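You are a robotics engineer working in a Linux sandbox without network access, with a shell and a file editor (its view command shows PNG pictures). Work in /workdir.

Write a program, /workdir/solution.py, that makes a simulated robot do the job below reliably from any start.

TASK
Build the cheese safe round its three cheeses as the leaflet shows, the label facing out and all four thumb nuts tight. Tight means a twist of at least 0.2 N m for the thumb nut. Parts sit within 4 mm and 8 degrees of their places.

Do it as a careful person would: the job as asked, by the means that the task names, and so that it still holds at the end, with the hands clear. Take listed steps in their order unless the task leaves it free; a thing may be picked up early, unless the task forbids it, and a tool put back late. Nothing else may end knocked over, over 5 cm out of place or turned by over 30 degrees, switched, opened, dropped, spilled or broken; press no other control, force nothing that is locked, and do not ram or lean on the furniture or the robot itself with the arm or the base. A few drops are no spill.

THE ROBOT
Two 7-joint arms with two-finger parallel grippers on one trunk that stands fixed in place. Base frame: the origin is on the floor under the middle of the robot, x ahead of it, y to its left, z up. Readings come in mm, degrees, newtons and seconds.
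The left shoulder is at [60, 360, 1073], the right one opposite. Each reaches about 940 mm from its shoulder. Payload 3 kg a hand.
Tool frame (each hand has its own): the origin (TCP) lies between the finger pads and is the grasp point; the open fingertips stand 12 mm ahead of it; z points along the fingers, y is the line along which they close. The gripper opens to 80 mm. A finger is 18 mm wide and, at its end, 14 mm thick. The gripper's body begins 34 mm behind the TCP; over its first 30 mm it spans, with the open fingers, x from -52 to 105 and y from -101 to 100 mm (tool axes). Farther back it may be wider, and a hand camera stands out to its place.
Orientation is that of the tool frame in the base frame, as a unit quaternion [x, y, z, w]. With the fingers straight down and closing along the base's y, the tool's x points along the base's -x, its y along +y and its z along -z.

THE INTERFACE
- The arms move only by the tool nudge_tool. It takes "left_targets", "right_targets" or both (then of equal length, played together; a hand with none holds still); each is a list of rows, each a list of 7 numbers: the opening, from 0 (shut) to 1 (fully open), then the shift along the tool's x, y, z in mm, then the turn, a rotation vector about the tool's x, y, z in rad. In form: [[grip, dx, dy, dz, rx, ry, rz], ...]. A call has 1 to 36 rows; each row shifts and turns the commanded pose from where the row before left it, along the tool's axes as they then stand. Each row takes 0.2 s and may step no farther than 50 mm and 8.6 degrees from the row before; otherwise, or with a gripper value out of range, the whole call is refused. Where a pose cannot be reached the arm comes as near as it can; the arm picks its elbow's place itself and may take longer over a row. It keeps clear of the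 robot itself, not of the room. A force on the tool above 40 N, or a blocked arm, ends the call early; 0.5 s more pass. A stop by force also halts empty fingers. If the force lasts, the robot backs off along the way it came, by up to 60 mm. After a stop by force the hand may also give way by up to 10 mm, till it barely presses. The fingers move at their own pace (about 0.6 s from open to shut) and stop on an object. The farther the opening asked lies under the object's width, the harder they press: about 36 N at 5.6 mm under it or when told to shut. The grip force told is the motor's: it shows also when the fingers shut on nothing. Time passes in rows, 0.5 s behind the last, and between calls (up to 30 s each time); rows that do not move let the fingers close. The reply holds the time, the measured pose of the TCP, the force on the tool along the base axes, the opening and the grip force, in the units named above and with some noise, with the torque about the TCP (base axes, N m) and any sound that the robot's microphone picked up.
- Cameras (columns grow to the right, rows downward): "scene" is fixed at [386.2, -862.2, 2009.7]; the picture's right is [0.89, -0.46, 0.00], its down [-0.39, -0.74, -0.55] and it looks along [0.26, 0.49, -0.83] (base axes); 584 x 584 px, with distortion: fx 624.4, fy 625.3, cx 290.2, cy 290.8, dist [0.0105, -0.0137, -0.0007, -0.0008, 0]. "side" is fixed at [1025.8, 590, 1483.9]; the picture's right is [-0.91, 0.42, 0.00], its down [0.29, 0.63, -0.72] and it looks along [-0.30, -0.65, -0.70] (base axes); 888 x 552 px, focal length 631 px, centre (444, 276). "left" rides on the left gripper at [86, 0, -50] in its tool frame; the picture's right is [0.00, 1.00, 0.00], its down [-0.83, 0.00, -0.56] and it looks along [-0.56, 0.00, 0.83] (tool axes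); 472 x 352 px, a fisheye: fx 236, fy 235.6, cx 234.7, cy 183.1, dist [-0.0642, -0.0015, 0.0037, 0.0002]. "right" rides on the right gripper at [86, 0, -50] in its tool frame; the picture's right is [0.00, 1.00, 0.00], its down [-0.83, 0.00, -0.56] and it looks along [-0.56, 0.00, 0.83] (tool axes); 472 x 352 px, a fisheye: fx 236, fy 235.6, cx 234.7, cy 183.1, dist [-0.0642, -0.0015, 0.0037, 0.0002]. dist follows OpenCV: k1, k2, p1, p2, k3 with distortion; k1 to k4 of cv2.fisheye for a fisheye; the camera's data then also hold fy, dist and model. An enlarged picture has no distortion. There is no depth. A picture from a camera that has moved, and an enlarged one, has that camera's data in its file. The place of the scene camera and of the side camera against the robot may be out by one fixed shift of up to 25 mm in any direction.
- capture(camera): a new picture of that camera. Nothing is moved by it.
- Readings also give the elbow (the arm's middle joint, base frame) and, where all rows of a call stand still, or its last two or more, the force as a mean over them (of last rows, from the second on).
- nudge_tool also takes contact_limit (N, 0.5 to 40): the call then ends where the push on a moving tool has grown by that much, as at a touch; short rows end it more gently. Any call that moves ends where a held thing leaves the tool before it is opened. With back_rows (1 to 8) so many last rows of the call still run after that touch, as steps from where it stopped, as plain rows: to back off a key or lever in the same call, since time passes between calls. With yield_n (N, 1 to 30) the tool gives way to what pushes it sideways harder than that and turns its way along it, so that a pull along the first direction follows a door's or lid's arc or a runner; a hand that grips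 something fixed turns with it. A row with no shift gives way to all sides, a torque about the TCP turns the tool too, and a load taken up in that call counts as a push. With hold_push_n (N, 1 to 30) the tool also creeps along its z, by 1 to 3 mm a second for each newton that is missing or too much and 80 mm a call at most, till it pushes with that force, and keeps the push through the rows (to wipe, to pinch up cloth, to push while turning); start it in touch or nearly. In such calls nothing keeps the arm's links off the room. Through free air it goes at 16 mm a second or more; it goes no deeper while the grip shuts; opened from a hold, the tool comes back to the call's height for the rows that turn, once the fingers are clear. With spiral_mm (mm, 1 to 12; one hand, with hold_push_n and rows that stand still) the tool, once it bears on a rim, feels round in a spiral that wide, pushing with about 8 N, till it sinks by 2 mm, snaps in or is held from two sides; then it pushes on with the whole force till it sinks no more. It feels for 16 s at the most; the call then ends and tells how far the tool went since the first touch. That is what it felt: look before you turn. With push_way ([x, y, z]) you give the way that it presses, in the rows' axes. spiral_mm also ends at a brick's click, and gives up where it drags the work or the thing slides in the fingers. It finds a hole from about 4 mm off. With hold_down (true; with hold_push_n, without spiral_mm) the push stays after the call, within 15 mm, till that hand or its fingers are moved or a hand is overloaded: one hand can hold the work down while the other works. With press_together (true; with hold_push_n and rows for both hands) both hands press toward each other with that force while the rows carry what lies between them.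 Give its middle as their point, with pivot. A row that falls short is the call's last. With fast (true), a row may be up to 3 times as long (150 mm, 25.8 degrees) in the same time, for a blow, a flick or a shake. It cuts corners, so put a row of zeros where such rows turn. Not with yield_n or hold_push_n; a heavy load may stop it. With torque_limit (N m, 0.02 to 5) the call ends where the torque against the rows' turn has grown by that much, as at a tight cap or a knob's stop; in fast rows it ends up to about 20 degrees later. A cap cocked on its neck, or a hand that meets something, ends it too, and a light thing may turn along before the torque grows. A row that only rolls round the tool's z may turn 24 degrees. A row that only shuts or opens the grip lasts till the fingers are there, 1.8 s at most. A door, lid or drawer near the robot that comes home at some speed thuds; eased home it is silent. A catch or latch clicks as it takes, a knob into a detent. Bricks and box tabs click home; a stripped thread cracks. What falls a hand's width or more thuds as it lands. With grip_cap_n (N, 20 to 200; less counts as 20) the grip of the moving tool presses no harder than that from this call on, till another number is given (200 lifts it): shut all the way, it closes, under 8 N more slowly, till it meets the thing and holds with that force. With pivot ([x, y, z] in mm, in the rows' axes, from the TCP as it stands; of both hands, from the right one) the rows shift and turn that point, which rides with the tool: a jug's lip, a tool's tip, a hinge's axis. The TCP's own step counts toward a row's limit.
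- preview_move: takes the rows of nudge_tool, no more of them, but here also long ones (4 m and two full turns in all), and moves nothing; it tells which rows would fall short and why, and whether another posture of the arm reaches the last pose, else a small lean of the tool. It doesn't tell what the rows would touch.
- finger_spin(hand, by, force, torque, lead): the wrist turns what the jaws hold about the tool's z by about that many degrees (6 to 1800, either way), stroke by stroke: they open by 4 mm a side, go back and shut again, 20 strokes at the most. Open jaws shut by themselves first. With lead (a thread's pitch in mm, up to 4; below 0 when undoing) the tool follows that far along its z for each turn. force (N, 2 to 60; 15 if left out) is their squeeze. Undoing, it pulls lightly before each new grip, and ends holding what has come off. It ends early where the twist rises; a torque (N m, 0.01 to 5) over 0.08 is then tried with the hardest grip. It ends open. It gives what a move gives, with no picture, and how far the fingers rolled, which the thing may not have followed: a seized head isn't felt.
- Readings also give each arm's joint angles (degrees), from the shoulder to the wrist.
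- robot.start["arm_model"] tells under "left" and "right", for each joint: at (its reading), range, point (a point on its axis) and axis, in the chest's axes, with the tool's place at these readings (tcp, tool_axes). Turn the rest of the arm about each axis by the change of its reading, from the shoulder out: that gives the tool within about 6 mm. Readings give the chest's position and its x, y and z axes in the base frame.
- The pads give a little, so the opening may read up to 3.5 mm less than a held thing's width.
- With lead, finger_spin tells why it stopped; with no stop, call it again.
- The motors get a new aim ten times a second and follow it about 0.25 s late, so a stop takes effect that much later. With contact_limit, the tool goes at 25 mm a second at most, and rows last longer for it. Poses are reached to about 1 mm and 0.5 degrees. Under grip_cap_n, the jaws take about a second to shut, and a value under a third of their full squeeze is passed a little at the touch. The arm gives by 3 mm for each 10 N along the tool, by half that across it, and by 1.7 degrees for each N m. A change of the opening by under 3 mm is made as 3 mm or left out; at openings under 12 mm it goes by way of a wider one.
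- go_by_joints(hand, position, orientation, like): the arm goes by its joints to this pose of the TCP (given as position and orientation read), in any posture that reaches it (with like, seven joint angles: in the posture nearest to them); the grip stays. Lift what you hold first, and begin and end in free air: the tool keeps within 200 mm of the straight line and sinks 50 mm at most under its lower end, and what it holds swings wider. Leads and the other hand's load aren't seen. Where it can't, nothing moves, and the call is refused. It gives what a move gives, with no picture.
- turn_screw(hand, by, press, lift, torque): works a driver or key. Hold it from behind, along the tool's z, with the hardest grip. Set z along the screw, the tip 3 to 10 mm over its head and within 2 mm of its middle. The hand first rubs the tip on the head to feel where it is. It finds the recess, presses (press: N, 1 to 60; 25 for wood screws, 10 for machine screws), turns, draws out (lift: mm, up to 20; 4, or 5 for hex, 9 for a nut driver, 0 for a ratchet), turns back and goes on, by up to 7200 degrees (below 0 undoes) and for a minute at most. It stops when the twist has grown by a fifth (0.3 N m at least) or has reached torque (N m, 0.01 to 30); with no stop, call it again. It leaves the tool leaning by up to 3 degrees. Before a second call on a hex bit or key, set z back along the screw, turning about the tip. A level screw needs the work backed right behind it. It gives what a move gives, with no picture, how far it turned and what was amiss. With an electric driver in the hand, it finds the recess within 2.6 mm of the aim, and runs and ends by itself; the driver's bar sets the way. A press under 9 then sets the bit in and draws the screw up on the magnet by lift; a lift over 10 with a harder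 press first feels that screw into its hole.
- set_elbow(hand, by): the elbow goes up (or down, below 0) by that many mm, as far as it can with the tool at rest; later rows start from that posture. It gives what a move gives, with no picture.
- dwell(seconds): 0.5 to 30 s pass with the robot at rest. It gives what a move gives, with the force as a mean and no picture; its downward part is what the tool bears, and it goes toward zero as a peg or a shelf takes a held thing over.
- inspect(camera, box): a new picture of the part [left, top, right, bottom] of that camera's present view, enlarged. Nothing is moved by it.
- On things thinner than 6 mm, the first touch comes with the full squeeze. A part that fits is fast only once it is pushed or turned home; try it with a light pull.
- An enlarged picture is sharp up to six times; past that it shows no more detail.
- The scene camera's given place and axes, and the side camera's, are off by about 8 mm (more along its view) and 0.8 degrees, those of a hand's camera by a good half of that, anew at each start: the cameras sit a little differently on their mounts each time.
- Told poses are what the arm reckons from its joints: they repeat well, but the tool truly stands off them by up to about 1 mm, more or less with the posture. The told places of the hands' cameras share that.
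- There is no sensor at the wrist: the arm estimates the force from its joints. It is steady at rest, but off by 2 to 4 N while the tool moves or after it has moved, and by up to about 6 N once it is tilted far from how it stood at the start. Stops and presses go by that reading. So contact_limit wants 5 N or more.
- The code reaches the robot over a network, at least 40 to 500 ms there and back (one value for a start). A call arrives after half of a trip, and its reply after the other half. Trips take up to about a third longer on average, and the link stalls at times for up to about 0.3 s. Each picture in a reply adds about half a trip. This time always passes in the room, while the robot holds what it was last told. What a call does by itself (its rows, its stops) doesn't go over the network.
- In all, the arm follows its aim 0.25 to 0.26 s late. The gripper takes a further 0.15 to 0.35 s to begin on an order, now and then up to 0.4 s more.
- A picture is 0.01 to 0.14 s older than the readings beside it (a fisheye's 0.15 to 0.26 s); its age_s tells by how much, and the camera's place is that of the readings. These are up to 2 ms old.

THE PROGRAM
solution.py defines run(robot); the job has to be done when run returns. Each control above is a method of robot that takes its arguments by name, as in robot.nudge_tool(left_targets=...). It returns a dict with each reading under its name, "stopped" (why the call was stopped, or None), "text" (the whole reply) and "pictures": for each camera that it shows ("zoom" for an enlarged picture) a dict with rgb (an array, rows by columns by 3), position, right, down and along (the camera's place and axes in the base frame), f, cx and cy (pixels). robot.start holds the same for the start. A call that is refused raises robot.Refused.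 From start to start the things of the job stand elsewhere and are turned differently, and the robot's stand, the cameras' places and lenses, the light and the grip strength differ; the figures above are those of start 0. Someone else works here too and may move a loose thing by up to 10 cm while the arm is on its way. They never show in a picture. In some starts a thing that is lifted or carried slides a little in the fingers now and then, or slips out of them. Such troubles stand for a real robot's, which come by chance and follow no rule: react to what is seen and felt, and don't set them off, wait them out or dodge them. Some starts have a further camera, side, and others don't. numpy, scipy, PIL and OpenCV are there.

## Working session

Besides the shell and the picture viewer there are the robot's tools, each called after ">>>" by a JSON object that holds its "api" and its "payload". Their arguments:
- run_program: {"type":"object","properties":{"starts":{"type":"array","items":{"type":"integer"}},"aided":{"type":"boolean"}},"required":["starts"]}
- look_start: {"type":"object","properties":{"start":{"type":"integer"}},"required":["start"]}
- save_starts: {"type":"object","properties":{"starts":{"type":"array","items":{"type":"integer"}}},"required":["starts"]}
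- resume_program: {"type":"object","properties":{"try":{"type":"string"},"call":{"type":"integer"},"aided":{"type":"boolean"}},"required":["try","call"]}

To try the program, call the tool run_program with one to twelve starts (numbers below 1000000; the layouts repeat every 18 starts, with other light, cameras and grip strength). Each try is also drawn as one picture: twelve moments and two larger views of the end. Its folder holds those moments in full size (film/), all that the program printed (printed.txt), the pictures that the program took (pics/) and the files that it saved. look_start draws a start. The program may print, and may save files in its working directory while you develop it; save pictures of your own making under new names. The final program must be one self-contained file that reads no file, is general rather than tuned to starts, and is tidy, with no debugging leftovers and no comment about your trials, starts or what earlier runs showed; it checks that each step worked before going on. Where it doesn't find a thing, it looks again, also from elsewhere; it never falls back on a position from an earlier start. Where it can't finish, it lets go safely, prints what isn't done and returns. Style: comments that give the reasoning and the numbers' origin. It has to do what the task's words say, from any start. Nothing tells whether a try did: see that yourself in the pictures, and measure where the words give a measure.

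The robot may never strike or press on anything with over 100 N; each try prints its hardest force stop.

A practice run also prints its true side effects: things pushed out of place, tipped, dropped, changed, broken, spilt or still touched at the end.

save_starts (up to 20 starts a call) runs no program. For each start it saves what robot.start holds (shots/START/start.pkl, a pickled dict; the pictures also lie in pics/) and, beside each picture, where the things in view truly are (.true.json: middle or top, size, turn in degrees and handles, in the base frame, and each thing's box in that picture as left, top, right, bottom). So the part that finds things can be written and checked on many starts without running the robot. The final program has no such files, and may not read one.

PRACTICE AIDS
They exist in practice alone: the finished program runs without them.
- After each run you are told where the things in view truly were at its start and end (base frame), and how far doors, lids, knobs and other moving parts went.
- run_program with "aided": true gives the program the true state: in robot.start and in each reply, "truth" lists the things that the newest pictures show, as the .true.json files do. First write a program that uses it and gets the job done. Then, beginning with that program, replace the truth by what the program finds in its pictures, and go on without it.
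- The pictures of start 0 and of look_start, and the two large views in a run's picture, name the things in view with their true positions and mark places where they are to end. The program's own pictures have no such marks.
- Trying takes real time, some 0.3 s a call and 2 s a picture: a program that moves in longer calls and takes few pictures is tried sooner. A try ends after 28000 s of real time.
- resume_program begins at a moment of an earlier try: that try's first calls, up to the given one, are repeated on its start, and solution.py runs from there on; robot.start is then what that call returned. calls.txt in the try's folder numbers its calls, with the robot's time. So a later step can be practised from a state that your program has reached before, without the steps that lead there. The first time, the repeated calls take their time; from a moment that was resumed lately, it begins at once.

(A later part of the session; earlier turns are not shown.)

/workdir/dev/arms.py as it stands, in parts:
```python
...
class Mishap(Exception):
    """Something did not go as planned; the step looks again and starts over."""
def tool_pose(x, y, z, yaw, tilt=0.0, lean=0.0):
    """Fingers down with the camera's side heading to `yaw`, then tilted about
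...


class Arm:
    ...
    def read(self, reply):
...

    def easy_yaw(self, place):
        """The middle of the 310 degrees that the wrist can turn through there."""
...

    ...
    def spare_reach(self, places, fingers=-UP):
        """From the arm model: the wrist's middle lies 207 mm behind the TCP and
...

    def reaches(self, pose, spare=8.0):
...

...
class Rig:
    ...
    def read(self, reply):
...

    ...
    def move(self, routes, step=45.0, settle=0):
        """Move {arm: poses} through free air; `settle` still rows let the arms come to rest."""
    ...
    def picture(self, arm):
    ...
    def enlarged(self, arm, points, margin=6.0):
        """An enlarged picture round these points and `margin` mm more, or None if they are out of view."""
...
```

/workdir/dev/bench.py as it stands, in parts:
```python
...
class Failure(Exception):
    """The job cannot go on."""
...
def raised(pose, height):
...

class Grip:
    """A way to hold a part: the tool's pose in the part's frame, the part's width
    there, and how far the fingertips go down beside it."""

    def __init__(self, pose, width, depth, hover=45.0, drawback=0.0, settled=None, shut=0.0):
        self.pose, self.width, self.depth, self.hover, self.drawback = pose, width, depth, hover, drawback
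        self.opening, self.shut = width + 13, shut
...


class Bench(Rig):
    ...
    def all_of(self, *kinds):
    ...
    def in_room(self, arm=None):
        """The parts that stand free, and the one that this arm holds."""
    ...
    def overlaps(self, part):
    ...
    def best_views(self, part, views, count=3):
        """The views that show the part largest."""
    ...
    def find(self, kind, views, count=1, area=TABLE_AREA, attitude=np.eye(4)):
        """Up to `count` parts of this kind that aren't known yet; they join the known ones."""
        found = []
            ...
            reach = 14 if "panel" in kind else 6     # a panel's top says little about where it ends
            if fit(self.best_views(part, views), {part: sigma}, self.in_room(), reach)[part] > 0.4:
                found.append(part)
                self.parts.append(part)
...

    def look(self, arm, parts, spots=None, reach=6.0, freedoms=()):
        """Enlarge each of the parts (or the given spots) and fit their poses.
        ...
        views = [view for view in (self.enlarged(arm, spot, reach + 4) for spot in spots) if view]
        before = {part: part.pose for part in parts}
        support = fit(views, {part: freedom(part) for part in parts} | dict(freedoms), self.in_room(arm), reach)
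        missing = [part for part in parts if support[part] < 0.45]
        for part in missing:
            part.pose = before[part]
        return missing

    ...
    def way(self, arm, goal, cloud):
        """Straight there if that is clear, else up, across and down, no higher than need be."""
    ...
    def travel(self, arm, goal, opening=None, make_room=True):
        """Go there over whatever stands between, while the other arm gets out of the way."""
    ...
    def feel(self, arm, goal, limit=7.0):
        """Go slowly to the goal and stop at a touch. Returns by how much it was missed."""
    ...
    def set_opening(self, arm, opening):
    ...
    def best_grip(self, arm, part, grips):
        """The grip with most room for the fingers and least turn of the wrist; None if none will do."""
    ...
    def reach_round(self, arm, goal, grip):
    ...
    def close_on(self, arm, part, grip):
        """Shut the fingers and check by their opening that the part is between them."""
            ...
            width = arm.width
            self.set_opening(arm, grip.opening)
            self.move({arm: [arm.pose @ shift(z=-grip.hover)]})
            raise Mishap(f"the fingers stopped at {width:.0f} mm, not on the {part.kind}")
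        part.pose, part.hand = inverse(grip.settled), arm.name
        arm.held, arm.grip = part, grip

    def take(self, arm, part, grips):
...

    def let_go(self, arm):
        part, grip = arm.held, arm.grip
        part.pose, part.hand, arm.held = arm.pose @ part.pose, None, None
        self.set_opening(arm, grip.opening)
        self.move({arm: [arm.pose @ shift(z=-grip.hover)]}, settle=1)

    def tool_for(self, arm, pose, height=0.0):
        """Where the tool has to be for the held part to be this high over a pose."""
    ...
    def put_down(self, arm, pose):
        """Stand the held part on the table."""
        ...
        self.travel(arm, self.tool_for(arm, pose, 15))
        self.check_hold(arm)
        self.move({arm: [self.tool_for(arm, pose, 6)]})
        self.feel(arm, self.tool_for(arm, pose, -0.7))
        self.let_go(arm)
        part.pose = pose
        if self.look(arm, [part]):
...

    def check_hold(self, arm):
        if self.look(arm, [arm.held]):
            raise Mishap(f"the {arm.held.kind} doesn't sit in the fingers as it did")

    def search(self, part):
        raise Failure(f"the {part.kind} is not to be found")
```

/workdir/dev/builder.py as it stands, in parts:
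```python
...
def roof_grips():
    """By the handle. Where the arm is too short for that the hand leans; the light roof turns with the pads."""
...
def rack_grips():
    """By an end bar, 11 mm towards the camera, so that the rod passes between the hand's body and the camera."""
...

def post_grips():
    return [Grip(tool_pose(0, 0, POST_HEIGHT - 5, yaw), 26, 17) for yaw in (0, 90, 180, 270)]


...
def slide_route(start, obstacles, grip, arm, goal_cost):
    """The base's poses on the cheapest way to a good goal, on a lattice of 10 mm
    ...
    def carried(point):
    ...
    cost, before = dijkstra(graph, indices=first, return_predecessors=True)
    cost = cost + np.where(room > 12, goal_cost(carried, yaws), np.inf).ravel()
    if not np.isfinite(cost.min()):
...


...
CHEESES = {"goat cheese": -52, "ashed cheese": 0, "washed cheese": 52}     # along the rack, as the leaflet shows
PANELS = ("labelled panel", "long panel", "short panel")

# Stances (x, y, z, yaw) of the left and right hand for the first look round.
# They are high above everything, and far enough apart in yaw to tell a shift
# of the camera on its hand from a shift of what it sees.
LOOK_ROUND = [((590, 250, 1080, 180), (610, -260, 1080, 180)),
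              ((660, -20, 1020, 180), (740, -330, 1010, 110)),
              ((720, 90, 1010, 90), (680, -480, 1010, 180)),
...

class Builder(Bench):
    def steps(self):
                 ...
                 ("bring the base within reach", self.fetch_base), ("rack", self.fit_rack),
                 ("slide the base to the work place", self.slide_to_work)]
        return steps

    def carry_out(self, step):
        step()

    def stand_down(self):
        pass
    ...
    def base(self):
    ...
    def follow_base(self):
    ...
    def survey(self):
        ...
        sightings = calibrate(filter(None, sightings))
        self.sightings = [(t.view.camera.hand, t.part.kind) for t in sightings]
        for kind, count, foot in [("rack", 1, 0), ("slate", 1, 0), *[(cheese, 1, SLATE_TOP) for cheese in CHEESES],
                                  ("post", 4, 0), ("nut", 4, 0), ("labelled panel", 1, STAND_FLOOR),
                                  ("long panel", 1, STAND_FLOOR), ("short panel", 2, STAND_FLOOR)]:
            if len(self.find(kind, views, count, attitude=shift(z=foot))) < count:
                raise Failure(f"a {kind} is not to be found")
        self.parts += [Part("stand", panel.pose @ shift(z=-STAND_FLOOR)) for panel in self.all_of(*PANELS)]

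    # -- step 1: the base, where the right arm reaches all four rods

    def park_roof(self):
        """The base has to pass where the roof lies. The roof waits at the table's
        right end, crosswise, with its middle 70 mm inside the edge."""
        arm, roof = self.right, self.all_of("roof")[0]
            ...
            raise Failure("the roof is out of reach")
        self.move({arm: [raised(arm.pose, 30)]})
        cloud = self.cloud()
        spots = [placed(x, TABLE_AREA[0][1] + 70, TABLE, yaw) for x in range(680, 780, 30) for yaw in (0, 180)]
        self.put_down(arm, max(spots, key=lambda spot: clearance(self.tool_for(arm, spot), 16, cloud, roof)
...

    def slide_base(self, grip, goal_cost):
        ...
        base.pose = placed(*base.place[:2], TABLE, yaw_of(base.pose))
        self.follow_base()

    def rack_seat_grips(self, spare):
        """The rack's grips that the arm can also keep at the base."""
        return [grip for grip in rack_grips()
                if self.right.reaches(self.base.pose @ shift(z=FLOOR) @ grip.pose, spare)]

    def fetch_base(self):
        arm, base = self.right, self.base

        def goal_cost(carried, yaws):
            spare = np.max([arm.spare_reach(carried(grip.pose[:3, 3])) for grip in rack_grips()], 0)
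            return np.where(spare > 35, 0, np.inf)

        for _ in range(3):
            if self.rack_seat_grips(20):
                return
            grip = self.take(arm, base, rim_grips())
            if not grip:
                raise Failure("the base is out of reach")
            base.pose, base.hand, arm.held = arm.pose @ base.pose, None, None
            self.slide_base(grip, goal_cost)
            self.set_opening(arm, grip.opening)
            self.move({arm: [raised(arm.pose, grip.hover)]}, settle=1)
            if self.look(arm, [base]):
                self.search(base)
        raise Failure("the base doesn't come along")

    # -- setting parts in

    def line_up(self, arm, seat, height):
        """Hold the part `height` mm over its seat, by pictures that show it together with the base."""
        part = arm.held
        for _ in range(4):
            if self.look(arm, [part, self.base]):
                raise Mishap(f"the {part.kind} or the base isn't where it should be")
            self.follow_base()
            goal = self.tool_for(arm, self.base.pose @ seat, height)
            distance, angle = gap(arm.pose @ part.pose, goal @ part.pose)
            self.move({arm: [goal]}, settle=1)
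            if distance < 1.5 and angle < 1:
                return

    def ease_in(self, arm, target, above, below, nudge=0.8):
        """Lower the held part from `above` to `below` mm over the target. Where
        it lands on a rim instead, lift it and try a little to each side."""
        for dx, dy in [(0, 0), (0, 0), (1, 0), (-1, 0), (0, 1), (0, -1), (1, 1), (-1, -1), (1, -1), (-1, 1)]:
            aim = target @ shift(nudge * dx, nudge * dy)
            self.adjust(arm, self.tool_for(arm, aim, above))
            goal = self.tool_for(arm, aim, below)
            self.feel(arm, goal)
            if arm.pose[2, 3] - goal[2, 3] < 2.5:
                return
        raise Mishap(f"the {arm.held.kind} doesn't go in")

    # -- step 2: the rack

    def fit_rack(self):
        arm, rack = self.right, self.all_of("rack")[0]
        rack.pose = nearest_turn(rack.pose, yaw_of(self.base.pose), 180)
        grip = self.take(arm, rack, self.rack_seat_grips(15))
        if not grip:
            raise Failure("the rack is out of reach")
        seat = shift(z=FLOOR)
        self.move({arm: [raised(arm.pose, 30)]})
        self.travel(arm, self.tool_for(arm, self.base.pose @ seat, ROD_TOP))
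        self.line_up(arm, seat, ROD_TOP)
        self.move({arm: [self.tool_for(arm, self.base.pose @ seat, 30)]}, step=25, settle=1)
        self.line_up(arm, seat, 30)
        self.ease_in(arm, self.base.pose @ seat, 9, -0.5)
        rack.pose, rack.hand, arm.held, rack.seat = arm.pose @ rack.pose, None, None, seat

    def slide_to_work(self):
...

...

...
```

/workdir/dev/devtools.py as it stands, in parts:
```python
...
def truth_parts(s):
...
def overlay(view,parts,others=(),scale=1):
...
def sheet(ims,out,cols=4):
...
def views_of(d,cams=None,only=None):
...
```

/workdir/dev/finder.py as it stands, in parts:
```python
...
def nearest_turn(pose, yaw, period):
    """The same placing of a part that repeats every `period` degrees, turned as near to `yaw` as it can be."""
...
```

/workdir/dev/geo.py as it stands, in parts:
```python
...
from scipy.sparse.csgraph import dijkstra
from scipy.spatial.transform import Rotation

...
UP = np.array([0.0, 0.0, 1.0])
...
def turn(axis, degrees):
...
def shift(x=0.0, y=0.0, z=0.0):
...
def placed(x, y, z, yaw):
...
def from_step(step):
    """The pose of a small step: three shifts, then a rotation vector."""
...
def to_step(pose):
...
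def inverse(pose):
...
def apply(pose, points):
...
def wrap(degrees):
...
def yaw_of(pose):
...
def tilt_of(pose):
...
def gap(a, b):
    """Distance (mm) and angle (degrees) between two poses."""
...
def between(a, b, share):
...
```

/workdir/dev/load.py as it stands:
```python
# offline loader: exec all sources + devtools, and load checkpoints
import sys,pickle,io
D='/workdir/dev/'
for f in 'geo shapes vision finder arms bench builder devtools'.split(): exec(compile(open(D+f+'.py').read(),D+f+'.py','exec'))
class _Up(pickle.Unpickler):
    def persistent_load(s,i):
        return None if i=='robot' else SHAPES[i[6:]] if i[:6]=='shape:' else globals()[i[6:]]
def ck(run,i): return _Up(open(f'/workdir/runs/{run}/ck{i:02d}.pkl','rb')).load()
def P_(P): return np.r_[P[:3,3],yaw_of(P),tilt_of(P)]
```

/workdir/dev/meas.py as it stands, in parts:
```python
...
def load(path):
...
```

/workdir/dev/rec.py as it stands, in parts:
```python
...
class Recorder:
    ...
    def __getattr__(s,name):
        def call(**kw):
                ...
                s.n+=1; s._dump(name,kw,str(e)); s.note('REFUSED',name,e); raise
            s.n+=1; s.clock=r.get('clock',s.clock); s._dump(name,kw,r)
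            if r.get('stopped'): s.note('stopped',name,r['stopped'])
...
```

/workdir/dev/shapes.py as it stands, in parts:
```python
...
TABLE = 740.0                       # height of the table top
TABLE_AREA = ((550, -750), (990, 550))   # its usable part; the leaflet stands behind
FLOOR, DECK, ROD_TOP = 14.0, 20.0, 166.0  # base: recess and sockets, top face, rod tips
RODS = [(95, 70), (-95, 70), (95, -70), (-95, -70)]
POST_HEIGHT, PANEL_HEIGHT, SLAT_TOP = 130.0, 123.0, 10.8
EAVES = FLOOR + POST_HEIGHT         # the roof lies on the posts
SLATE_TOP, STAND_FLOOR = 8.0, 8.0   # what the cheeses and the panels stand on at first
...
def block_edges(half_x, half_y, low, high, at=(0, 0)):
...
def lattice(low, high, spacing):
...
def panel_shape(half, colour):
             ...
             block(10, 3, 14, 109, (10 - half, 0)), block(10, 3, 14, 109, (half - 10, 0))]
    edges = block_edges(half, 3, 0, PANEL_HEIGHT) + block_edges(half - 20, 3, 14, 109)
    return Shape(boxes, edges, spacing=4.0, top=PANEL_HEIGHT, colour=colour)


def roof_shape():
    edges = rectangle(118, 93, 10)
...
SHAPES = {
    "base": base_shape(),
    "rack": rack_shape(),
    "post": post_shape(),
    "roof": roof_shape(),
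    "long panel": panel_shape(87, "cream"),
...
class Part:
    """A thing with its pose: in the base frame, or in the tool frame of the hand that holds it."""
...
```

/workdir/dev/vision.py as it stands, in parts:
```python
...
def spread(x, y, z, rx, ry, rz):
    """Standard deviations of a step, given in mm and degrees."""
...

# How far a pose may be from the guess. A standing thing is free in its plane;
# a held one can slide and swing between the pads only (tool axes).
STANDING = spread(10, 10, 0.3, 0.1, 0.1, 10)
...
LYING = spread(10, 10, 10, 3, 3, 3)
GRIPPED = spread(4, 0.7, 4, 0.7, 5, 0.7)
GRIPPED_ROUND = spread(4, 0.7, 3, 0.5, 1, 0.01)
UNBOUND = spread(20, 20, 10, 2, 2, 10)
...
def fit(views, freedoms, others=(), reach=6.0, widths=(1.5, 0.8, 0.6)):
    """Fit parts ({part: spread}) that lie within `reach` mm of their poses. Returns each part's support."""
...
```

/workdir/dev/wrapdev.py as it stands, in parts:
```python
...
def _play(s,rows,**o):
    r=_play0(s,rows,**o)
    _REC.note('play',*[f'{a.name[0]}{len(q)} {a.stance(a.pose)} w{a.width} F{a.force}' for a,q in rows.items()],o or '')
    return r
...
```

```bash
cd /workdir/dev && cat v4.py && cat > t3.py <<'EOF'
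exec(open('/workdir/dev/load.py').read())
b=ck('008_start0',1)
V,c=views_of('/workdir/runs/008_start0',{'left':b.left.camera,'right':b.right.camera})
print({k:(v.camera.hand,v.rgb.shape) for k,v in V.items()})
P=b.all_of(*PANELS)
sheet([overlay(v,P,b.parts,1.3) for k,v in V.items() if v.camera.hand=='left' and v.lens.get('model')],'/tmp/a.png',2)
EOF
python3 t3.py
```

```text
import sys
for f in ('geo','shapes','vision','finder','devtools'): exec(open(f'/workdir/dev/{f}.py').read())
import collections
T=collections.defaultdict(float)
for s in (0,1,3,4,6,7,8,9,10,13,15,16):
    V,cams=views_of(f'/workdir/runs/007_start{s}'); P=truth_parts(s)
    g=[p for p in P if p.kind=='goat cheese'][0]; P.append(Part('slate',g.pose@shift(z=-8)))
    learn_table_tone(V[2]); learn_table_tone(V[3])
    out=[]
    def test(kind,views,n,att=np.eye(4)):
        t0=time.time(); C=candidates(views,SHAPES[kind],*TABLE_AREA,n+2,att); T[kind]+=time.time()-t0
        for p in P:
            if p.kind==kind:
                d=[np.linalg.norm(c[:2,3]-p.place[:2]) for c in C] or [999]; k=int(np.argmin(d))
                a=(yaw_of(C[k])-yaw_of(p.pose)+SHAPES[kind].period/2)%SHAPES[kind].period-SHAPES[kind].period/2 if len(SHAPES[kind].boxes) and C else 0
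                if k>=n or d[k]>(20 if len(views)==1 else 4) or abs(a)>10: out.append(f'{kind}: rank{k} d{d[k]:.0f} a{a:.0f}')
    for k in('base','roof','rack','slate'): test(k,[V[3]],1)
    m=pickle.load(open(f'/tmp/mount{s}.pkl','rb'))
    for h in cams: cams[h].mount=m[h]
    W=[V[i] for i in(2,3,10,16,17,23)]
    for k in('goat cheese','washed cheese','ashed cheese'): test(k,W,1,shift(z=8))
    test('nut',W,4); test('post',W,4)
    test('labelled panel',W,1,shift(z=8)); test('long panel',W,1,shift(z=8)); test('short panel',W,3,shift(z=8))
    print(s,out)
print({k:round(v/12,2) for k,v in T.items()})
{2: ('left', (352, 472, 3)), 3: ('right', (352, 472, 3)), 4: ('right', (472, 472, 3)), 6: ('left', (352, 472, 3)), 7: ('right', (352, 472, 3)), 8: ('left', (472, 472, 3)), 9: ('right', (472, 472, 3)), 11: ('left', (352, 472, 3)), 12: ('right', (352, 472, 3)), 13: ('left', (472, 472, 3)), 14: ('right', (472, 472, 3)), 15: ('right', (472, 472, 3)), 17: ('left', (352, 472, 3)), 18: ('right', (352, 472, 3)), 19: ('right', (472, 472, 3)), 21: ('right', (472, 472, 3))}
```

View /tmp/a.png

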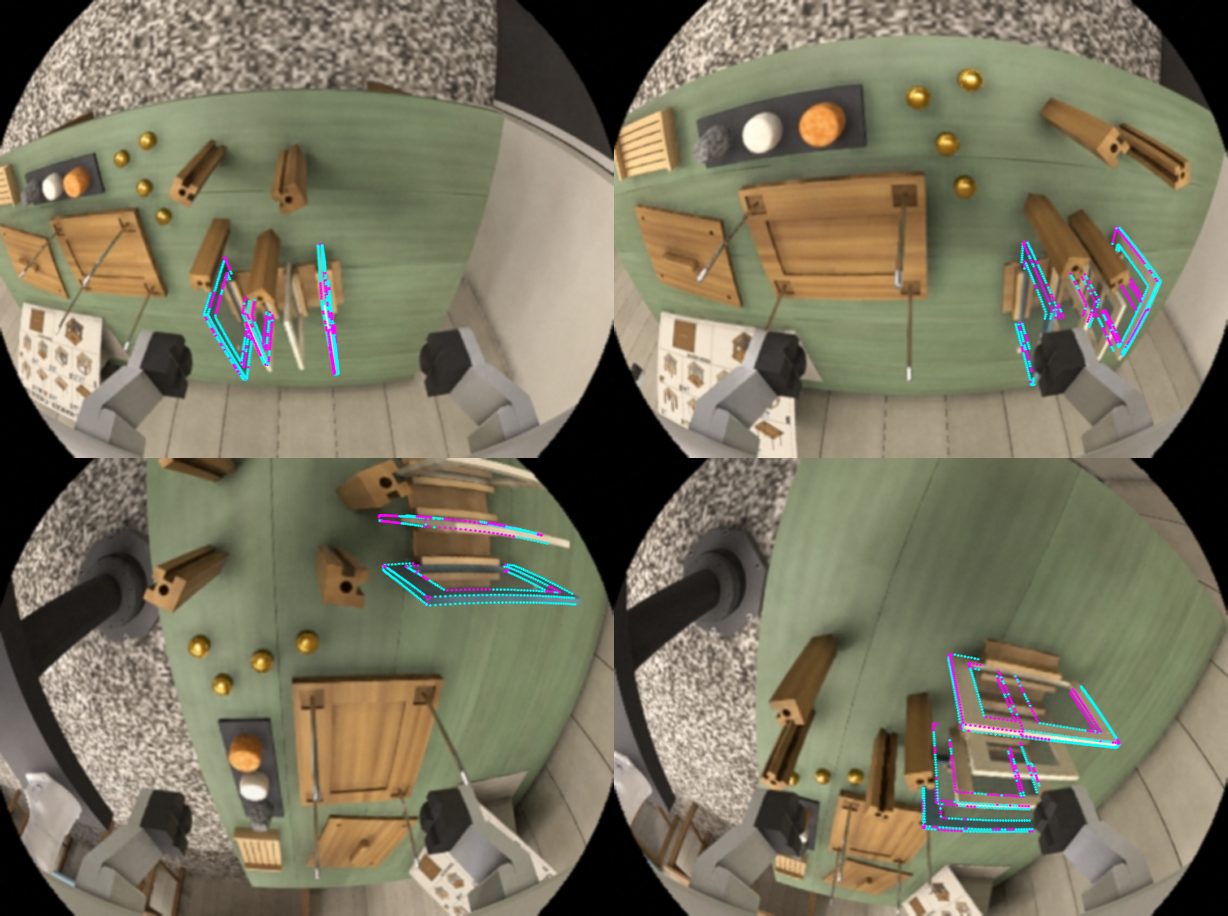

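```bash
cd /workdir/dev && python3 - <<'EOF'
import re
s=open('bench.py').read()

s=s.replace('''        before = {part: part.pose for part in parts}
        support = fit(''','''        before = {part: part.pose for part in parts}
        for part in parts:
            if not part.hand and tilt_of(part.pose) < 1:
                part.pose = placed(*part.place, yaw_of(part.pose))
        support = fit(''')

s=s.replace('''        part.pose, part.hand = inverse(grip.settled), arm.name
        arm.held, arm.grip = part, grip
''','''        # The pads line the part up across them; along them it stays where it was.
        off = to_step(inverse(arm.pose) @ part.pose @ grip.pose) * (1, 0, 1, 0, 1, 0)
        part.pose, part.hand = from_step(off) @ inverse(grip.settled), arm.name
        arm.held, arm.grip = part, grip
''')

s=s.replace('''    def let_go(self, arm):
        part, grip = arm.held, arm.grip
        part.pose, part.hand, arm.held = arm.pose @ part.pose, None, None
        self.set_opening(arm, grip.opening)
        self.move({arm: [arm.pose @ shift(z=-grip.hover)]}, settle=1)
''','''    def leave(self, arm):
        """From now on the held part counts as standing where it is."""
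        part, arm.held = arm.held, None
        part.pose, part.hand = arm.pose @ part.pose, None

    def let_go(self, arm):
        if arm.held:
            self.leave(arm)
        self.set_opening(arm, arm.grip.opening)
        self.move({arm: [arm.pose @ shift(z=-arm.grip.hover)]}, settle=1)

    def lift(self, arm, height):
        self.move({arm: [raised(arm.pose, height)]}, step=20)
''')

s=s[:s.index("    def check_hold(self, arm):")]+'''    def check_hold(self, arm):
        """A slide in the fingers moves a tall part's foot by some 10 mm."""
        if self.look(arm, [arm.held], reach=14):
            raise Mishap(f"the {arm.held.kind} doesn't sit in the fingers as it did")

    def free_spot(self, arm):
        """A place on the table for the held part that both arms reach, well clear of other things."""
        spots = lattice((590, -220, TABLE), (760, 80, TABLE), 10)
        hover = spots + UP * (arm.grip.pose[2, 3] + 45)
        spare = np.minimum(self.left.spare_reach(hover), self.right.spare_reach(hover))
        room = cKDTree(self.cloud()[:, :2]).query(spots[:, :2])[0]
        spot = spots[np.argmax(np.where(spare > 15, np.minimum(room, 65) + spare / 100, -1))]
        return min((placed(*spot, yaw) for yaw in range(0, 360, 15)),
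                   key=lambda pose: abs(arm.twist(self.tool_for(arm, pose))))

    # -- things that are not where they were

    def views_round(self, place):
        """Three pictures of a place from high above, by the nearer arm."""
        arm = min(self.arms, key=lambda arm: np.linalg.norm(place - arm.shoulder))
        views = []
        for twist in (-100, 0, 100):
            yaw = arm.easy_yaw(place) + twist
            pose = tool_pose(*place[:2], 1010, yaw) @ shift(50)
            while not arm.reaches(pose, 20):
                pose[:2, 3] += 0.03 * (arm.shoulder - place)[:2]
            self.travel(arm, pose, 80)
            views.append(self.picture(arm))
        return views

    def views_of_table(self):
        views = []
        for stances in LOOK_ROUND:
            cloud = self.cloud()
            for arm in self.arms:
                arm.opening = 80
            self.move({arm: self.way(arm, tool_pose(*stance), cloud) for arm, stance in zip(self.arms, stances)},
                      settle=2)
            views += [self.picture(arm) for arm in self.arms]
        return views

    def search(self, part):
        """Look round the part's last place, then over the whole table."""
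        place, views = part.place.copy(), []
        for more, area in ((lambda: self.views_round(place), (place[:2] - 140, place[:2] + 140)),
                           (self.views_of_table, TABLE_AREA)):
            views += more()
            self.parts.remove(part)
            found = next(filter(None, (self.find(part.kind, views, 1, area, a) for a in attitudes(part.kind))), None)
            if found:
                self.parts.remove(found[0])
                part.pose = nearest_turn(found[0].pose, yaw_of(part.pose), part.shape.period)
            self.parts.append(part)
            if found:
                return
        raise Failure(f"the {part.kind} is not to be found")
'''

s=s.replace('''class Grip:
''','''def attitudes(kind):
    """The ways in which a loose part may rest, over a pose on the table."""
    if "panel" in kind:
        return [shift(z=STAND_FLOOR), shift()]
    return [shift(z=SLATE_TOP), shift()] if "cheese" in kind else [shift()]


# Stances (x, y, z, yaw) of the left and right hand for a look round the table.
# They are high above everything, and far enough apart in yaw to tell a shift
# of the camera on its hand from a shift of what it sees.
LOOK_ROUND = [((590, 250, 1080, 180), (610, -260, 1080, 180)),
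              ((660, -20, 1020, 180), (740, -330, 1010, 110)),
              ((720, 90, 1010, 90), (680, -480, 1010, 180)),
              ((720, 330, 1010, 110), (760, -330, 1010, 270))]


class Grip:
''')
s=s.replace('''            if fit(self.best_views(part, views), {part: sigma}, self.in_room(), reach)[part] > 0.4:
''','''            support = fit(self.best_views(part, views), {part: sigma}, self.in_room(), reach)[part]
            if support > 0.4 and not self.overlaps(part):
''')
open('bench.py','w').write(s)

g=open('geo.py').read()
g=g.replace("from scipy.spatial.transform","from scipy.spatial import cKDTree\nfrom scipy.spatial.transform")
open('geo.py','w').write(g)

h=open('shapes.py').read()
h=h.replace('''    edges = block_edges(half, 3, 0, PANEL_HEIGHT) + block_edges(half - 20, 3, 14, 109)
''','''    edges = block_edges(half, 3, 0, PANEL_HEIGHT) + block_edges(half - 20, 3, 14, 109)
    # Seen edge-on, as in the hand, only the corners tell where it is: more points there.
    edges += [((x, y - 0.25, z), (x, y + 0.25, z))
              for x in (-half, half) for z in (0, PANEL_HEIGHT) for y in np.linspace(-1.8, 1.8, 7)]
''')
open('shapes.py','w').write(h)
v=open('vision.py').read()
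v=v.replace('''# How far a pose may be from the guess. A standing thing is free in its plane;
# a held one can slide and swing between the pads only (tool axes).''','''# How far a pose may be from the guess. A standing thing is free in its plane;
# a held one can sink and swing between the pads (tool axes).''').replace("GRIPPED = spread(4, 0.7, 4, 0.7, 5, 0.7)","GRIPPED = spread(1, 0.7, 4, 0.7, 5, 0.7)").replace("GRIPPED_ROUND = spread(4, 0.7, 3, 0.5, 1, 0.01)","GRIPPED_ROUND = spread(2, 0.7, 3, 0.5, 3, 0.01)")
open('vision.py','w').write(v)

b=open('builder.py').read()
b=b[:b.index("# Stances (x, y, z, yaw) of the left")]+"\n"+b[b.index("class Builder(Bench):"):]
b=b.replace('''def post_grips():
    return [Grip(tool_pose(0, 0, POST_HEIGHT - 5, yaw), 26, 17) for yaw in (0, 90, 180, 270)]
''','''def cheese_grips(kind):
    """Low down, where the cone is nearly upright too, and a little towards the rack's
    middle, which keeps the hand's body off the rods. A cheese is round, so the
    hand may come from any side; squarely across the slate is best."""
    height, width = {"goat cheese": (15, 44.8), "washed cheese": (16, 44), "ashed cheese": (17, 42)}[kind]
    depth = SHAPES[kind].high[2] - height + 12
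    return [Grip(turn("z", about) @ pose, width, depth, hover=depth + 25, drawback=abs(about) / 10, settled=pose,
                 shut=width - 3.5)
            for about in range(-90, 90, 15)
            for pose in (tool_pose(-3 * np.sign(CHEESES[kind]), 0, height, yaw) for yaw in (0, 180))]


def post_grips():
    """At the very top, so that the hand's body stays 7 mm over the rod when the post is home."""
    return [Grip(tool_pose(0, 0, POST_HEIGHT - 5, yaw), 26, 17) for yaw in (0, 90, 180, 270)]


def corner_grips(panel):
    """A top corner, with the hand tilted back in the panel's plane. That reaches
    farther, and leaves the top rail free for the other hand."""
    half = panel.shape.high[0]
    return [Grip(tool_pose(end * (half - inward), 0, PANEL_HEIGHT - 0.8 * inward, 90 - 90 * end, -tilt), 6,
                 1.3 * inward + 12, drawback=(12 - inward) + abs(tilt - 45) / 5)
            for end in (-1, 1) for inward in (12, 9, 6) for tilt in (35, 45, 55, 65)]


def rail_grip(panel, end):
    """The top rail, upright, so near one end that the camera looks down on that end's face."""
    return Grip(tool_pose(end * (panel.shape.high[0] - 42), 0, PANEL_HEIGHT - 5, 90 - 90 * end), 6, 17)


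def nut_grips():
    """The fingertips end 2 mm over the nut's underside."""
    return [Grip(tool_pose(0, 0, 14, yaw), 25, 16, settled=tool_pose(0, 0, 14, 0)) for yaw in range(0, 360, 15)]
''')
b=b.replace("room > 12, goal_cost","room > 8, goal_cost")
b=b.replace("with its middle 70 mm inside","with its middle 60 mm inside").replace("TABLE_AREA[0][1] + 70","TABLE_AREA[0][1] + 60")
b=b.replace('''                 ("slide the base to the work place", self.slide_to_work)]
''','''                 ("slide the base to the work place", self.slide_to_work)]
        steps += [(kind, partial(self.set_cheese, kind)) for kind in CHEESES]
        steps += [(f"post {i + 1}", partial(self.set_post, rod)) for i, rod in enumerate(RODS)]
        steps += [(kind, partial(self.set_panel, kind, rods)) for kind, rods in WALLS]
        steps += [("roof", self.set_roof)]
        steps += [(f"nut {i + 1}", partial(self.set_nut, rod)) for i, rod in enumerate(RODS)]
''')
b=b.replace('''PANELS = ("labelled panel", "long panel", "short panel")
''','''PANELS = ("labelled panel", "long panel", "short panel")
# Each panel with the rods that it stands between, its own x running from the
# first to the second. The front is the base's -y side, and so is the label's.
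WALLS = [("long panel", ((-95, 70), (95, 70))), ("short panel", ((95, -70), (95, 70))),
         ("short panel", ((-95, -70), (-95, 70))), ("labelled panel", ((-95, -70), (95, -70)))]
POST_YAWS = {(-95, -70): 0, (95, -70): 90, (95, 70): 180, (-95, 70): 270}     # both grooves face along the walls
''')
b=b.replace('''                                  ("post", 4, 0), ("nut", 4, 0), ("labelled panel", 1, STAND_FLOOR),
                                  ("long panel", 1, STAND_FLOOR), ("short panel", 2, STAND_FLOOR)]:
            if len(self.find(kind, views, count, attitude=shift(z=foot))) < count:
                raise Failure(f"a {kind} is not to be found")
''','''                                  ("post", 4, 0), ("nut", 4, 0), ("labelled panel", 1, STAND_FLOOR),
                                  ("long panel", 1, STAND_FLOOR)]:
            if len(self.find(kind, views, count, attitude=shift(z=foot))) < count:
                raise Failure(f"a {kind} is not to be found")
        # The short panels, half hidden, stand in the stand's two inner slots; each is looked at again before use.
        first, last = self.all_of(*PANELS)
        last.pose = nearest_turn(last.pose, yaw_of(first.pose), 180)
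        self.parts += [Part("short panel", between(first.pose, last.pose, share)) for share in (1 / 3, 2 / 3)]
        for cheese in self.all_of(*CHEESES):
            cheese.pose = nearest_turn(placed(*cheese.place, yaw_of(self.all_of("slate")[0].pose)), -90, 180)
''')
b=b.replace("        self.sightings = [(t.view.camera.hand, t.part.kind) for t in sightings]\n","")
b=b.replace('''        self.move({arm: [raised(arm.pose, 30)]})
''','''        self.lift(arm, 30)
''')
b=b.replace('''            base.pose, base.hand, arm.held = arm.pose @ base.pose, None, None
''','''            self.leave(arm)
''').replace('''            self.set_opening(arm, grip.opening)
            self.move({arm: [raised(arm.pose, grip.hover)]}, settle=1)
''','''            self.let_go(arm)
''')
b=b.replace('''        rack.pose, rack.hand, arm.held, rack.seat = arm.pose @ rack.pose, None, None, seat
''','''        self.leave(arm)
        rack.seat = seat
''')
b=b.replace('''            if self.look(arm, [part, self.base]):
                raise Mishap(f"the {part.kind} or the base isn't where it should be")
            self.follow_base()
''','''            self.check_hold(arm)
            if see_base:
                self.check_base(arm)
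''').replace("def line_up(self, arm, seat, height):","def line_up(self, arm, seat, height, see_base=True):")
b=b.replace('''    # -- setting parts in
''','''    # -- setting parts in

    def check_base(self, arm):
        if self.look(arm, [self.base]):
            raise Mishap("the base isn't where it was")
        self.follow_base()

    def loose(self, kind):
        return [part for part in self.all_of(kind) if part.seat is None]

    def fetch(self, kind, grips):
        """Get a part of this kind into the right hand. The left one passes on, over the table, what lies too far."""
        for _ in range(5):
            if self.right.held:
                return self.right.held
            if self.left.held:
                self.put_down(self.left, self.free_spot(self.left))
            choices = [(arm, part) for arm in (self.right, self.left) for part in self.loose(kind)
                       if self.best_grip(arm, part, grips)]
            if not choices:
                raise Failure(f"no {kind} can be taken where it stands")
            arm, part = choices[0]
            if self.take(arm, part, grips):
                self.lift(arm, 15)
        raise Mishap(f"no {kind} came to hand")

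    def bring_over(self, seat, height, see_base=True):
        arm = self.right
        self.travel(arm, self.tool_for(arm, self.base.pose @ seat, height))
        self.line_up(arm, seat, height, see_base)

    def lower(self, arm, target, height):
        """Slide the held part down its guides."""
        if self.feel(arm, self.tool_for(arm, target, height)) > 2.5:
            raise Mishap(f"the {arm.held.kind} sticks on its way down")

    def release(self, seat):
        """Let go, and see that the part has stayed in its seat."""
        arm, part = self.right, self.right.held
        self.let_go(arm)
        part.pose = self.base.pose @ seat
        missing = self.look(arm, [part])
        distance, angle = gap(part.pose, self.base.pose @ seat)
        if missing or distance > 3 or angle > 6:
            raise Mishap(f"the {part.kind} doesn't sit right")
        part.seat = inverse(self.base.pose) @ part.pose
''')
b=b.rstrip()+'''
        self.follow_base()

    # -- step 3: the cheeses

    def set_cheese(self, kind):
        arm, seat = self.right, shift(CHEESES[kind], 0, FLOOR + SLAT_TOP)
        self.fetch(kind, cheese_grips(kind))
        self.bring_over(seat, 20)
        self.move({arm: [self.tool_for(arm, self.base.pose @ seat, 6)]})
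        self.feel(arm, self.tool_for(arm, self.base.pose @ seat, -0.5))
        self.release(seat)

    # -- step 4: the posts

    def set_post(self, rod):
        arm, seat = self.right, placed(*rod, FLOOR, POST_YAWS[rod])
        self.fetch("post", [grip for grip in post_grips() if abs(arm.twist(self.base.pose @ seat @ grip.pose)) < 135])
        mouth = ROD_TOP - FLOOR
        self.bring_over(seat, mouth + 14)
        target = self.base.pose @ seat
        self.ease_in(arm, target, mouth + 4, mouth - 8)
        self.lower(arm, target, 10)
        self.ease_in(arm, target, 9, -0.5)
        self.release(seat)

    # -- steps 5 and 6: the panels

    def post_on(self, rod):
        return min(self.all_of("post"), key=lambda post: np.linalg.norm(post.place - apply(self.base.pose, (*rod, 0))))

    def panel_seat(self, rods):
        """Between the grooves as they are: a post has about 1 mm of play on its rod."""
        a, b = np.array(rods, float)
        ends = []
        for rod, inward in zip(rods, (b - a, a - b)):
            seat = self.post_on(rod).seat
            axis = max(seat[:2, :2].T, key=lambda axis: axis @ inward)
            ends.append(seat[:2, 3] + 10 * axis)
        along = ends[1] - ends[0]
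        return placed(*np.mean(ends, 0), DECK, np.degrees(np.arctan2(along[1], along[0])))

    def measure_posts(self, rods):
        arm, posts = self.right, [self.post_on(rod) for rod in rods]
        self.check_base(arm)
        tops = [apply(post.pose, post.shape.skin[post.shape.skin[:, 2] > POST_HEIGHT - 20]) for post in posts]
        if self.look(arm, posts, tops, reach=4):
            raise Mishap("a post isn't where it was")
        for post in posts:
            post.seat = inverse(self.base.pose) @ post.pose

    def hand_over(self, panel):
        """The left hand holds the panel out, far end to the right, just over the table;
        the right one looks at its face and at its end, and takes it by the top rail."""
        left, right = self.left, self.right
        end = -np.sign(left.grip.pose[0, 3])
        grip = rail_grip(panel, end)
        self.travel(left, self.tool_for(left, placed(*HAND_OVER, -90 * end)))
        self.check_hold(left)
        self.leave(left)
        try:
            above = panel.pose @ grip.pose @ shift(z=-grip.hover)
            views = []
            for pose in (above @ shift(70, 90, -30) @ turn("z", 60), above):
                self.travel(right, pose, grip.opening, make_room=False)
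                views.append(self.enlarged(right, apply(panel.pose, panel.shape.skin), 10))
            if fit(views, {panel: LYING}, self.in_room(), 10)[panel] < 0.45:
                raise Mishap(f"the {panel.kind} can't be made out in the left hand")
            self.reach_round(right, panel.pose @ grip.pose, grip)
            self.close_on(right, panel, grip)
        except Mishap:
            panel.pose, panel.hand, left.held = inverse(left.pose) @ panel.pose, left.name, panel
            raise
        self.let_go(left)

    def set_panel(self, kind, rods):
        left, right = self.left, self.right
        mouth = EAVES - DECK
        if not right.held:
            panel = left.held or min(self.loose(kind), key=lambda part: np.linalg.norm(part.place - left.shoulder))
            seat = self.panel_seat(rods)
            looks = [raised(self.base.pose @ seat @ rail_grip(panel, end).pose, mouth - 30) for end in (1, -1)]
            self.travel(right, min(looks, key=lambda pose: abs(right.twist(pose))), 80)
            self.measure_posts(rods)
            if not left.held:
                if not self.take(left, panel, corner_grips(panel)):
                    raise Failure(f"the {kind} can't be taken from its stand")
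                self.feel(left, raised(left.pose, 32))
            self.hand_over(panel)
        seats = [self.panel_seat(rods)] + [self.panel_seat(rods[::-1])] * (kind != "labelled panel")
        seat = min(seats, key=lambda seat: abs(right.twist(self.tool_for(right, self.base.pose @ seat))))
        self.bring_over(seat, mouth + 14)
        target = self.base.pose @ seat
        self.ease_in(right, target, mouth + 4, mouth - 8)
        self.lower(right, target, -0.5)
        self.release(seat)

    # -- step 7: the roof

    def set_roof(self):
        arm, seat = self.right, shift(z=EAVES)
        mouth = ROD_TOP - EAVES
        if not arm.held:
            # The held roof hides everything, so the rods are looked at first, from where the hand will be.
            self.travel(arm, self.base.pose @ tool_pose(0, 0, ROD_TOP + 90, 0), 80)
            self.check_base(arm)
        self.fetch("roof", roof_grips())
        seat = min((seat, seat @ turn("z", 180)),
                   key=lambda seat: abs(arm.twist(self.tool_for(arm, self.base.pose @ seat))))
        self.bring_over(seat, mouth + 14, see_base=False)
        target = self.base.pose @ seat
        self.ease_in(arm, target, mouth + 4, mouth - 8)
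        self.lower(arm, target, -0.5)
        self.release(seat)

    # -- step 8: the nuts

    def set_nut(self, rod):
        raise Failure("not written")
'''
b=b.replace('''POST_YAWS =''','''HAND_OVER = (560, -20, TABLE + 50)      # where the left hand holds a panel out for the right one
POST_YAWS =''')
open('builder.py','w').write(b)
g=open('geo.py').read()
g="from functools import partial\n\n"+g
open('geo.py','w').write(g)
EOF
cat > t2.py <<'EOF'
exec(open('/workdir/dev/load.py').read())
for s in range(18):
    T=truth_parts(s); g=[p for p in T if p.kind=='goat cheese'][0]; T.append(Part('slate',g.pose@shift(z=-8)))
    b=Builder.__new__(Builder); b.parts=[p for p in T if p.kind!='rack']; b.right=arm=Arm('right')
    b.all_of('roof')[0].pose=placed(680,-690,740,0)
    def goal_cost(carried, yaws):
        spare = np.min([arm.spare_reach(carried((*rod, ROD_TOP + POST_HEIGHT))) for rod in RODS], 0)
        return np.where(spare > 25, 4 * np.abs(wrap(yaws + 90)) + 3 * np.maximum(80 - spare, 0), np.inf)
    t=time.time()
    try:
        r=slide_route(b.base.pose,b.cloud([b.base]),rack_grips()[2],arm,goal_cost); print(s,len(r),P_(r[-1]),'%.1f'%(time.time()-t))
    except Failure as e: print(s,e)
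EOF
python3 t2.py
```

```text
0 44 [ 671. -450.  740.  -93.    0.] 0.2
1 47 [ 668. -435.  740.  -90.    0.] 0.2
2 41 [ 677. -430.  740.  -93.    0.] 0.2
3 there is no way to slide the base to where the arm can work on it
4 46 [ 669. -446.  740.  -90.    0.] 0.2
5 38 [ 672. -437.  740.  -93.    0.] 0.2
6 41 [ 674. -451.  740.  -92.    0.] 0.2
7 41 [ 671. -446.  740.  -91.    0.] 0.2
8 47 [ 667. -459.  740.  -91.    0.] 0.2
9 45 [ 670. -459.  740.  -88.    0.] 0.2
10 45 [ 670. -442.  740.  -88.    0.] 0.2
11 40 [ 674. -432.  740.  -89.    0.] 0.2
12 43 [ 667. -456.  740.  -90.    0.] 0.2
13 47 [ 666. -458.  740.  -91.    0.] 0.3
14 42 [ 670. -463.  740.  -92.    0.] 0.2
15 41 [ 677. -432.  740.  -90.    0.] 0.2
16 47 [ 674. -439.  740.  -89.    0.] 0.2
17 50 [ 667. -456.  740.  -92.    0.] 0.2
```

```bash
cd /workdir/dev && sed -i 's/above @ shift(70, 90, -30) @ turn("z", 60)/above @ shift(65, 25, -30) @ turn("z", 65)/' builder.py && sed -i "s/w{a.width} F/w{a.width} g{s.robot.last.get(a.name+\"_grip_force\")} F/" wrapdev.py && sed -i "s/s.n+=1; s.clock=r.get('clock',s.clock); s._dump(name,kw,r)/s.n+=1; s.clock=r.get('clock',s.clock); s._dump(name,kw,r); s.last=r/" rec.py && ./build.py resume=008_start13:4 stop=9
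```

```text
resume at call 63
```

>>> {"api": "resume_program", "payload": {"try": "008_start13", "call": 63}}

```text
start 13: the program ran to its end; ended at 210 s after 70 calls; force stops 0; side effects: safe post is still touched; picture: runs/009_start13/film.png
truly, at the start (base frame, mm): cheese safe base middle [836.0, -78.0, 823.0], turned -96.0 degrees; grooved post middle [632.0, 123.0, 805.0], turned -81.0 degrees; grooved post middle [622.0, 169.0, 805.0], turned 104.0 degrees; grooved post middle [625.0, 239.0, 805.0], turned -4.0 degrees; grooved post middle [672.0, 317.0, 805.0], turned 176.0 degrees; slatted rack middle [659.0, -440.0, 754.0], turned -97.0 degrees; goat cheese middle [623.0, -211.0, 763.0], turned -92.0 degrees; ashed cheese middle [621.0, -286.0, 772.0], turned -92.0 degrees; washed cheese middle [625.0, -136.0, 766.0], turned -92.0 degrees; long gauze panel middle [793.0, 323.0, 810.0], turned 8.0 degrees; short gauze panel middle [800.0, 272.0, 810.0], turned 8.0 degrees; short gauze panel middle [807.0, 220.0, 810.0], turned 8.0 degrees; labelled gauze panel middle [814.0, 163.0, 810.0], turned 8.0 degrees; cheese safe roof middle [876.0, -413.0, 757.0], turned -90.0 degrees; thumb nut middle [598.0, -14.0, 749.0], turned -105.0 degrees; thumb nut middle [610.0, 56.0, 749.0], turned -120.0 degrees
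truly, at the end (base frame, mm): cheese safe base middle [729.0, -434.0, 823.0], turned -106.0 degrees; grooved post middle [632.0, 123.0, 805.0], turned -81.0 degrees; grooved post middle [771.0, -544.0, 831.0], turned 74.0 degrees; grooved post middle [625.0, 239.0, 805.0], turned -4.0 degrees; grooved post middle [672.0, 317.0, 805.0], turned 176.0 degrees; slatted rack middle [727.0, -435.0, 768.0], turned -106.0 degrees; goat cheese middle [743.0, -384.0, 780.0], turned 101.0 degrees; ashed cheese middle [729.0, -434.0, 789.0], turned 162.0 degrees; washed cheese middle [715.0, -483.0, 783.0], turned 158.0 degrees; long gauze panel middle [793.0, 323.0, 810.0], turned 8.0 degrees; short gauze panel middle [800.0, 272.0, 810.0], turned 8.0 degrees; short gauze panel middle [807.0, 220.0, 810.0], turned 8.0 degrees; labelled gauze panel middle [814.0, 163.0, 810.0], turned 8.0 degrees; cheese safe roof middle [679.0, -680.0, 757.0], turned -180.0 degrees; thumb nut middle [598.0, -14.0, 749.0], turned -105.0 degrees; thumb nut middle [610.0, 56.0, 749.0], turned -120.0 degrees
4 slide the base to the work place 8; 5 goat cheese 27; 6 ashed cheese 24; 7 washed cheese 23; 
FAILED post 1 Mishap('the post sticks on its way down')
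```

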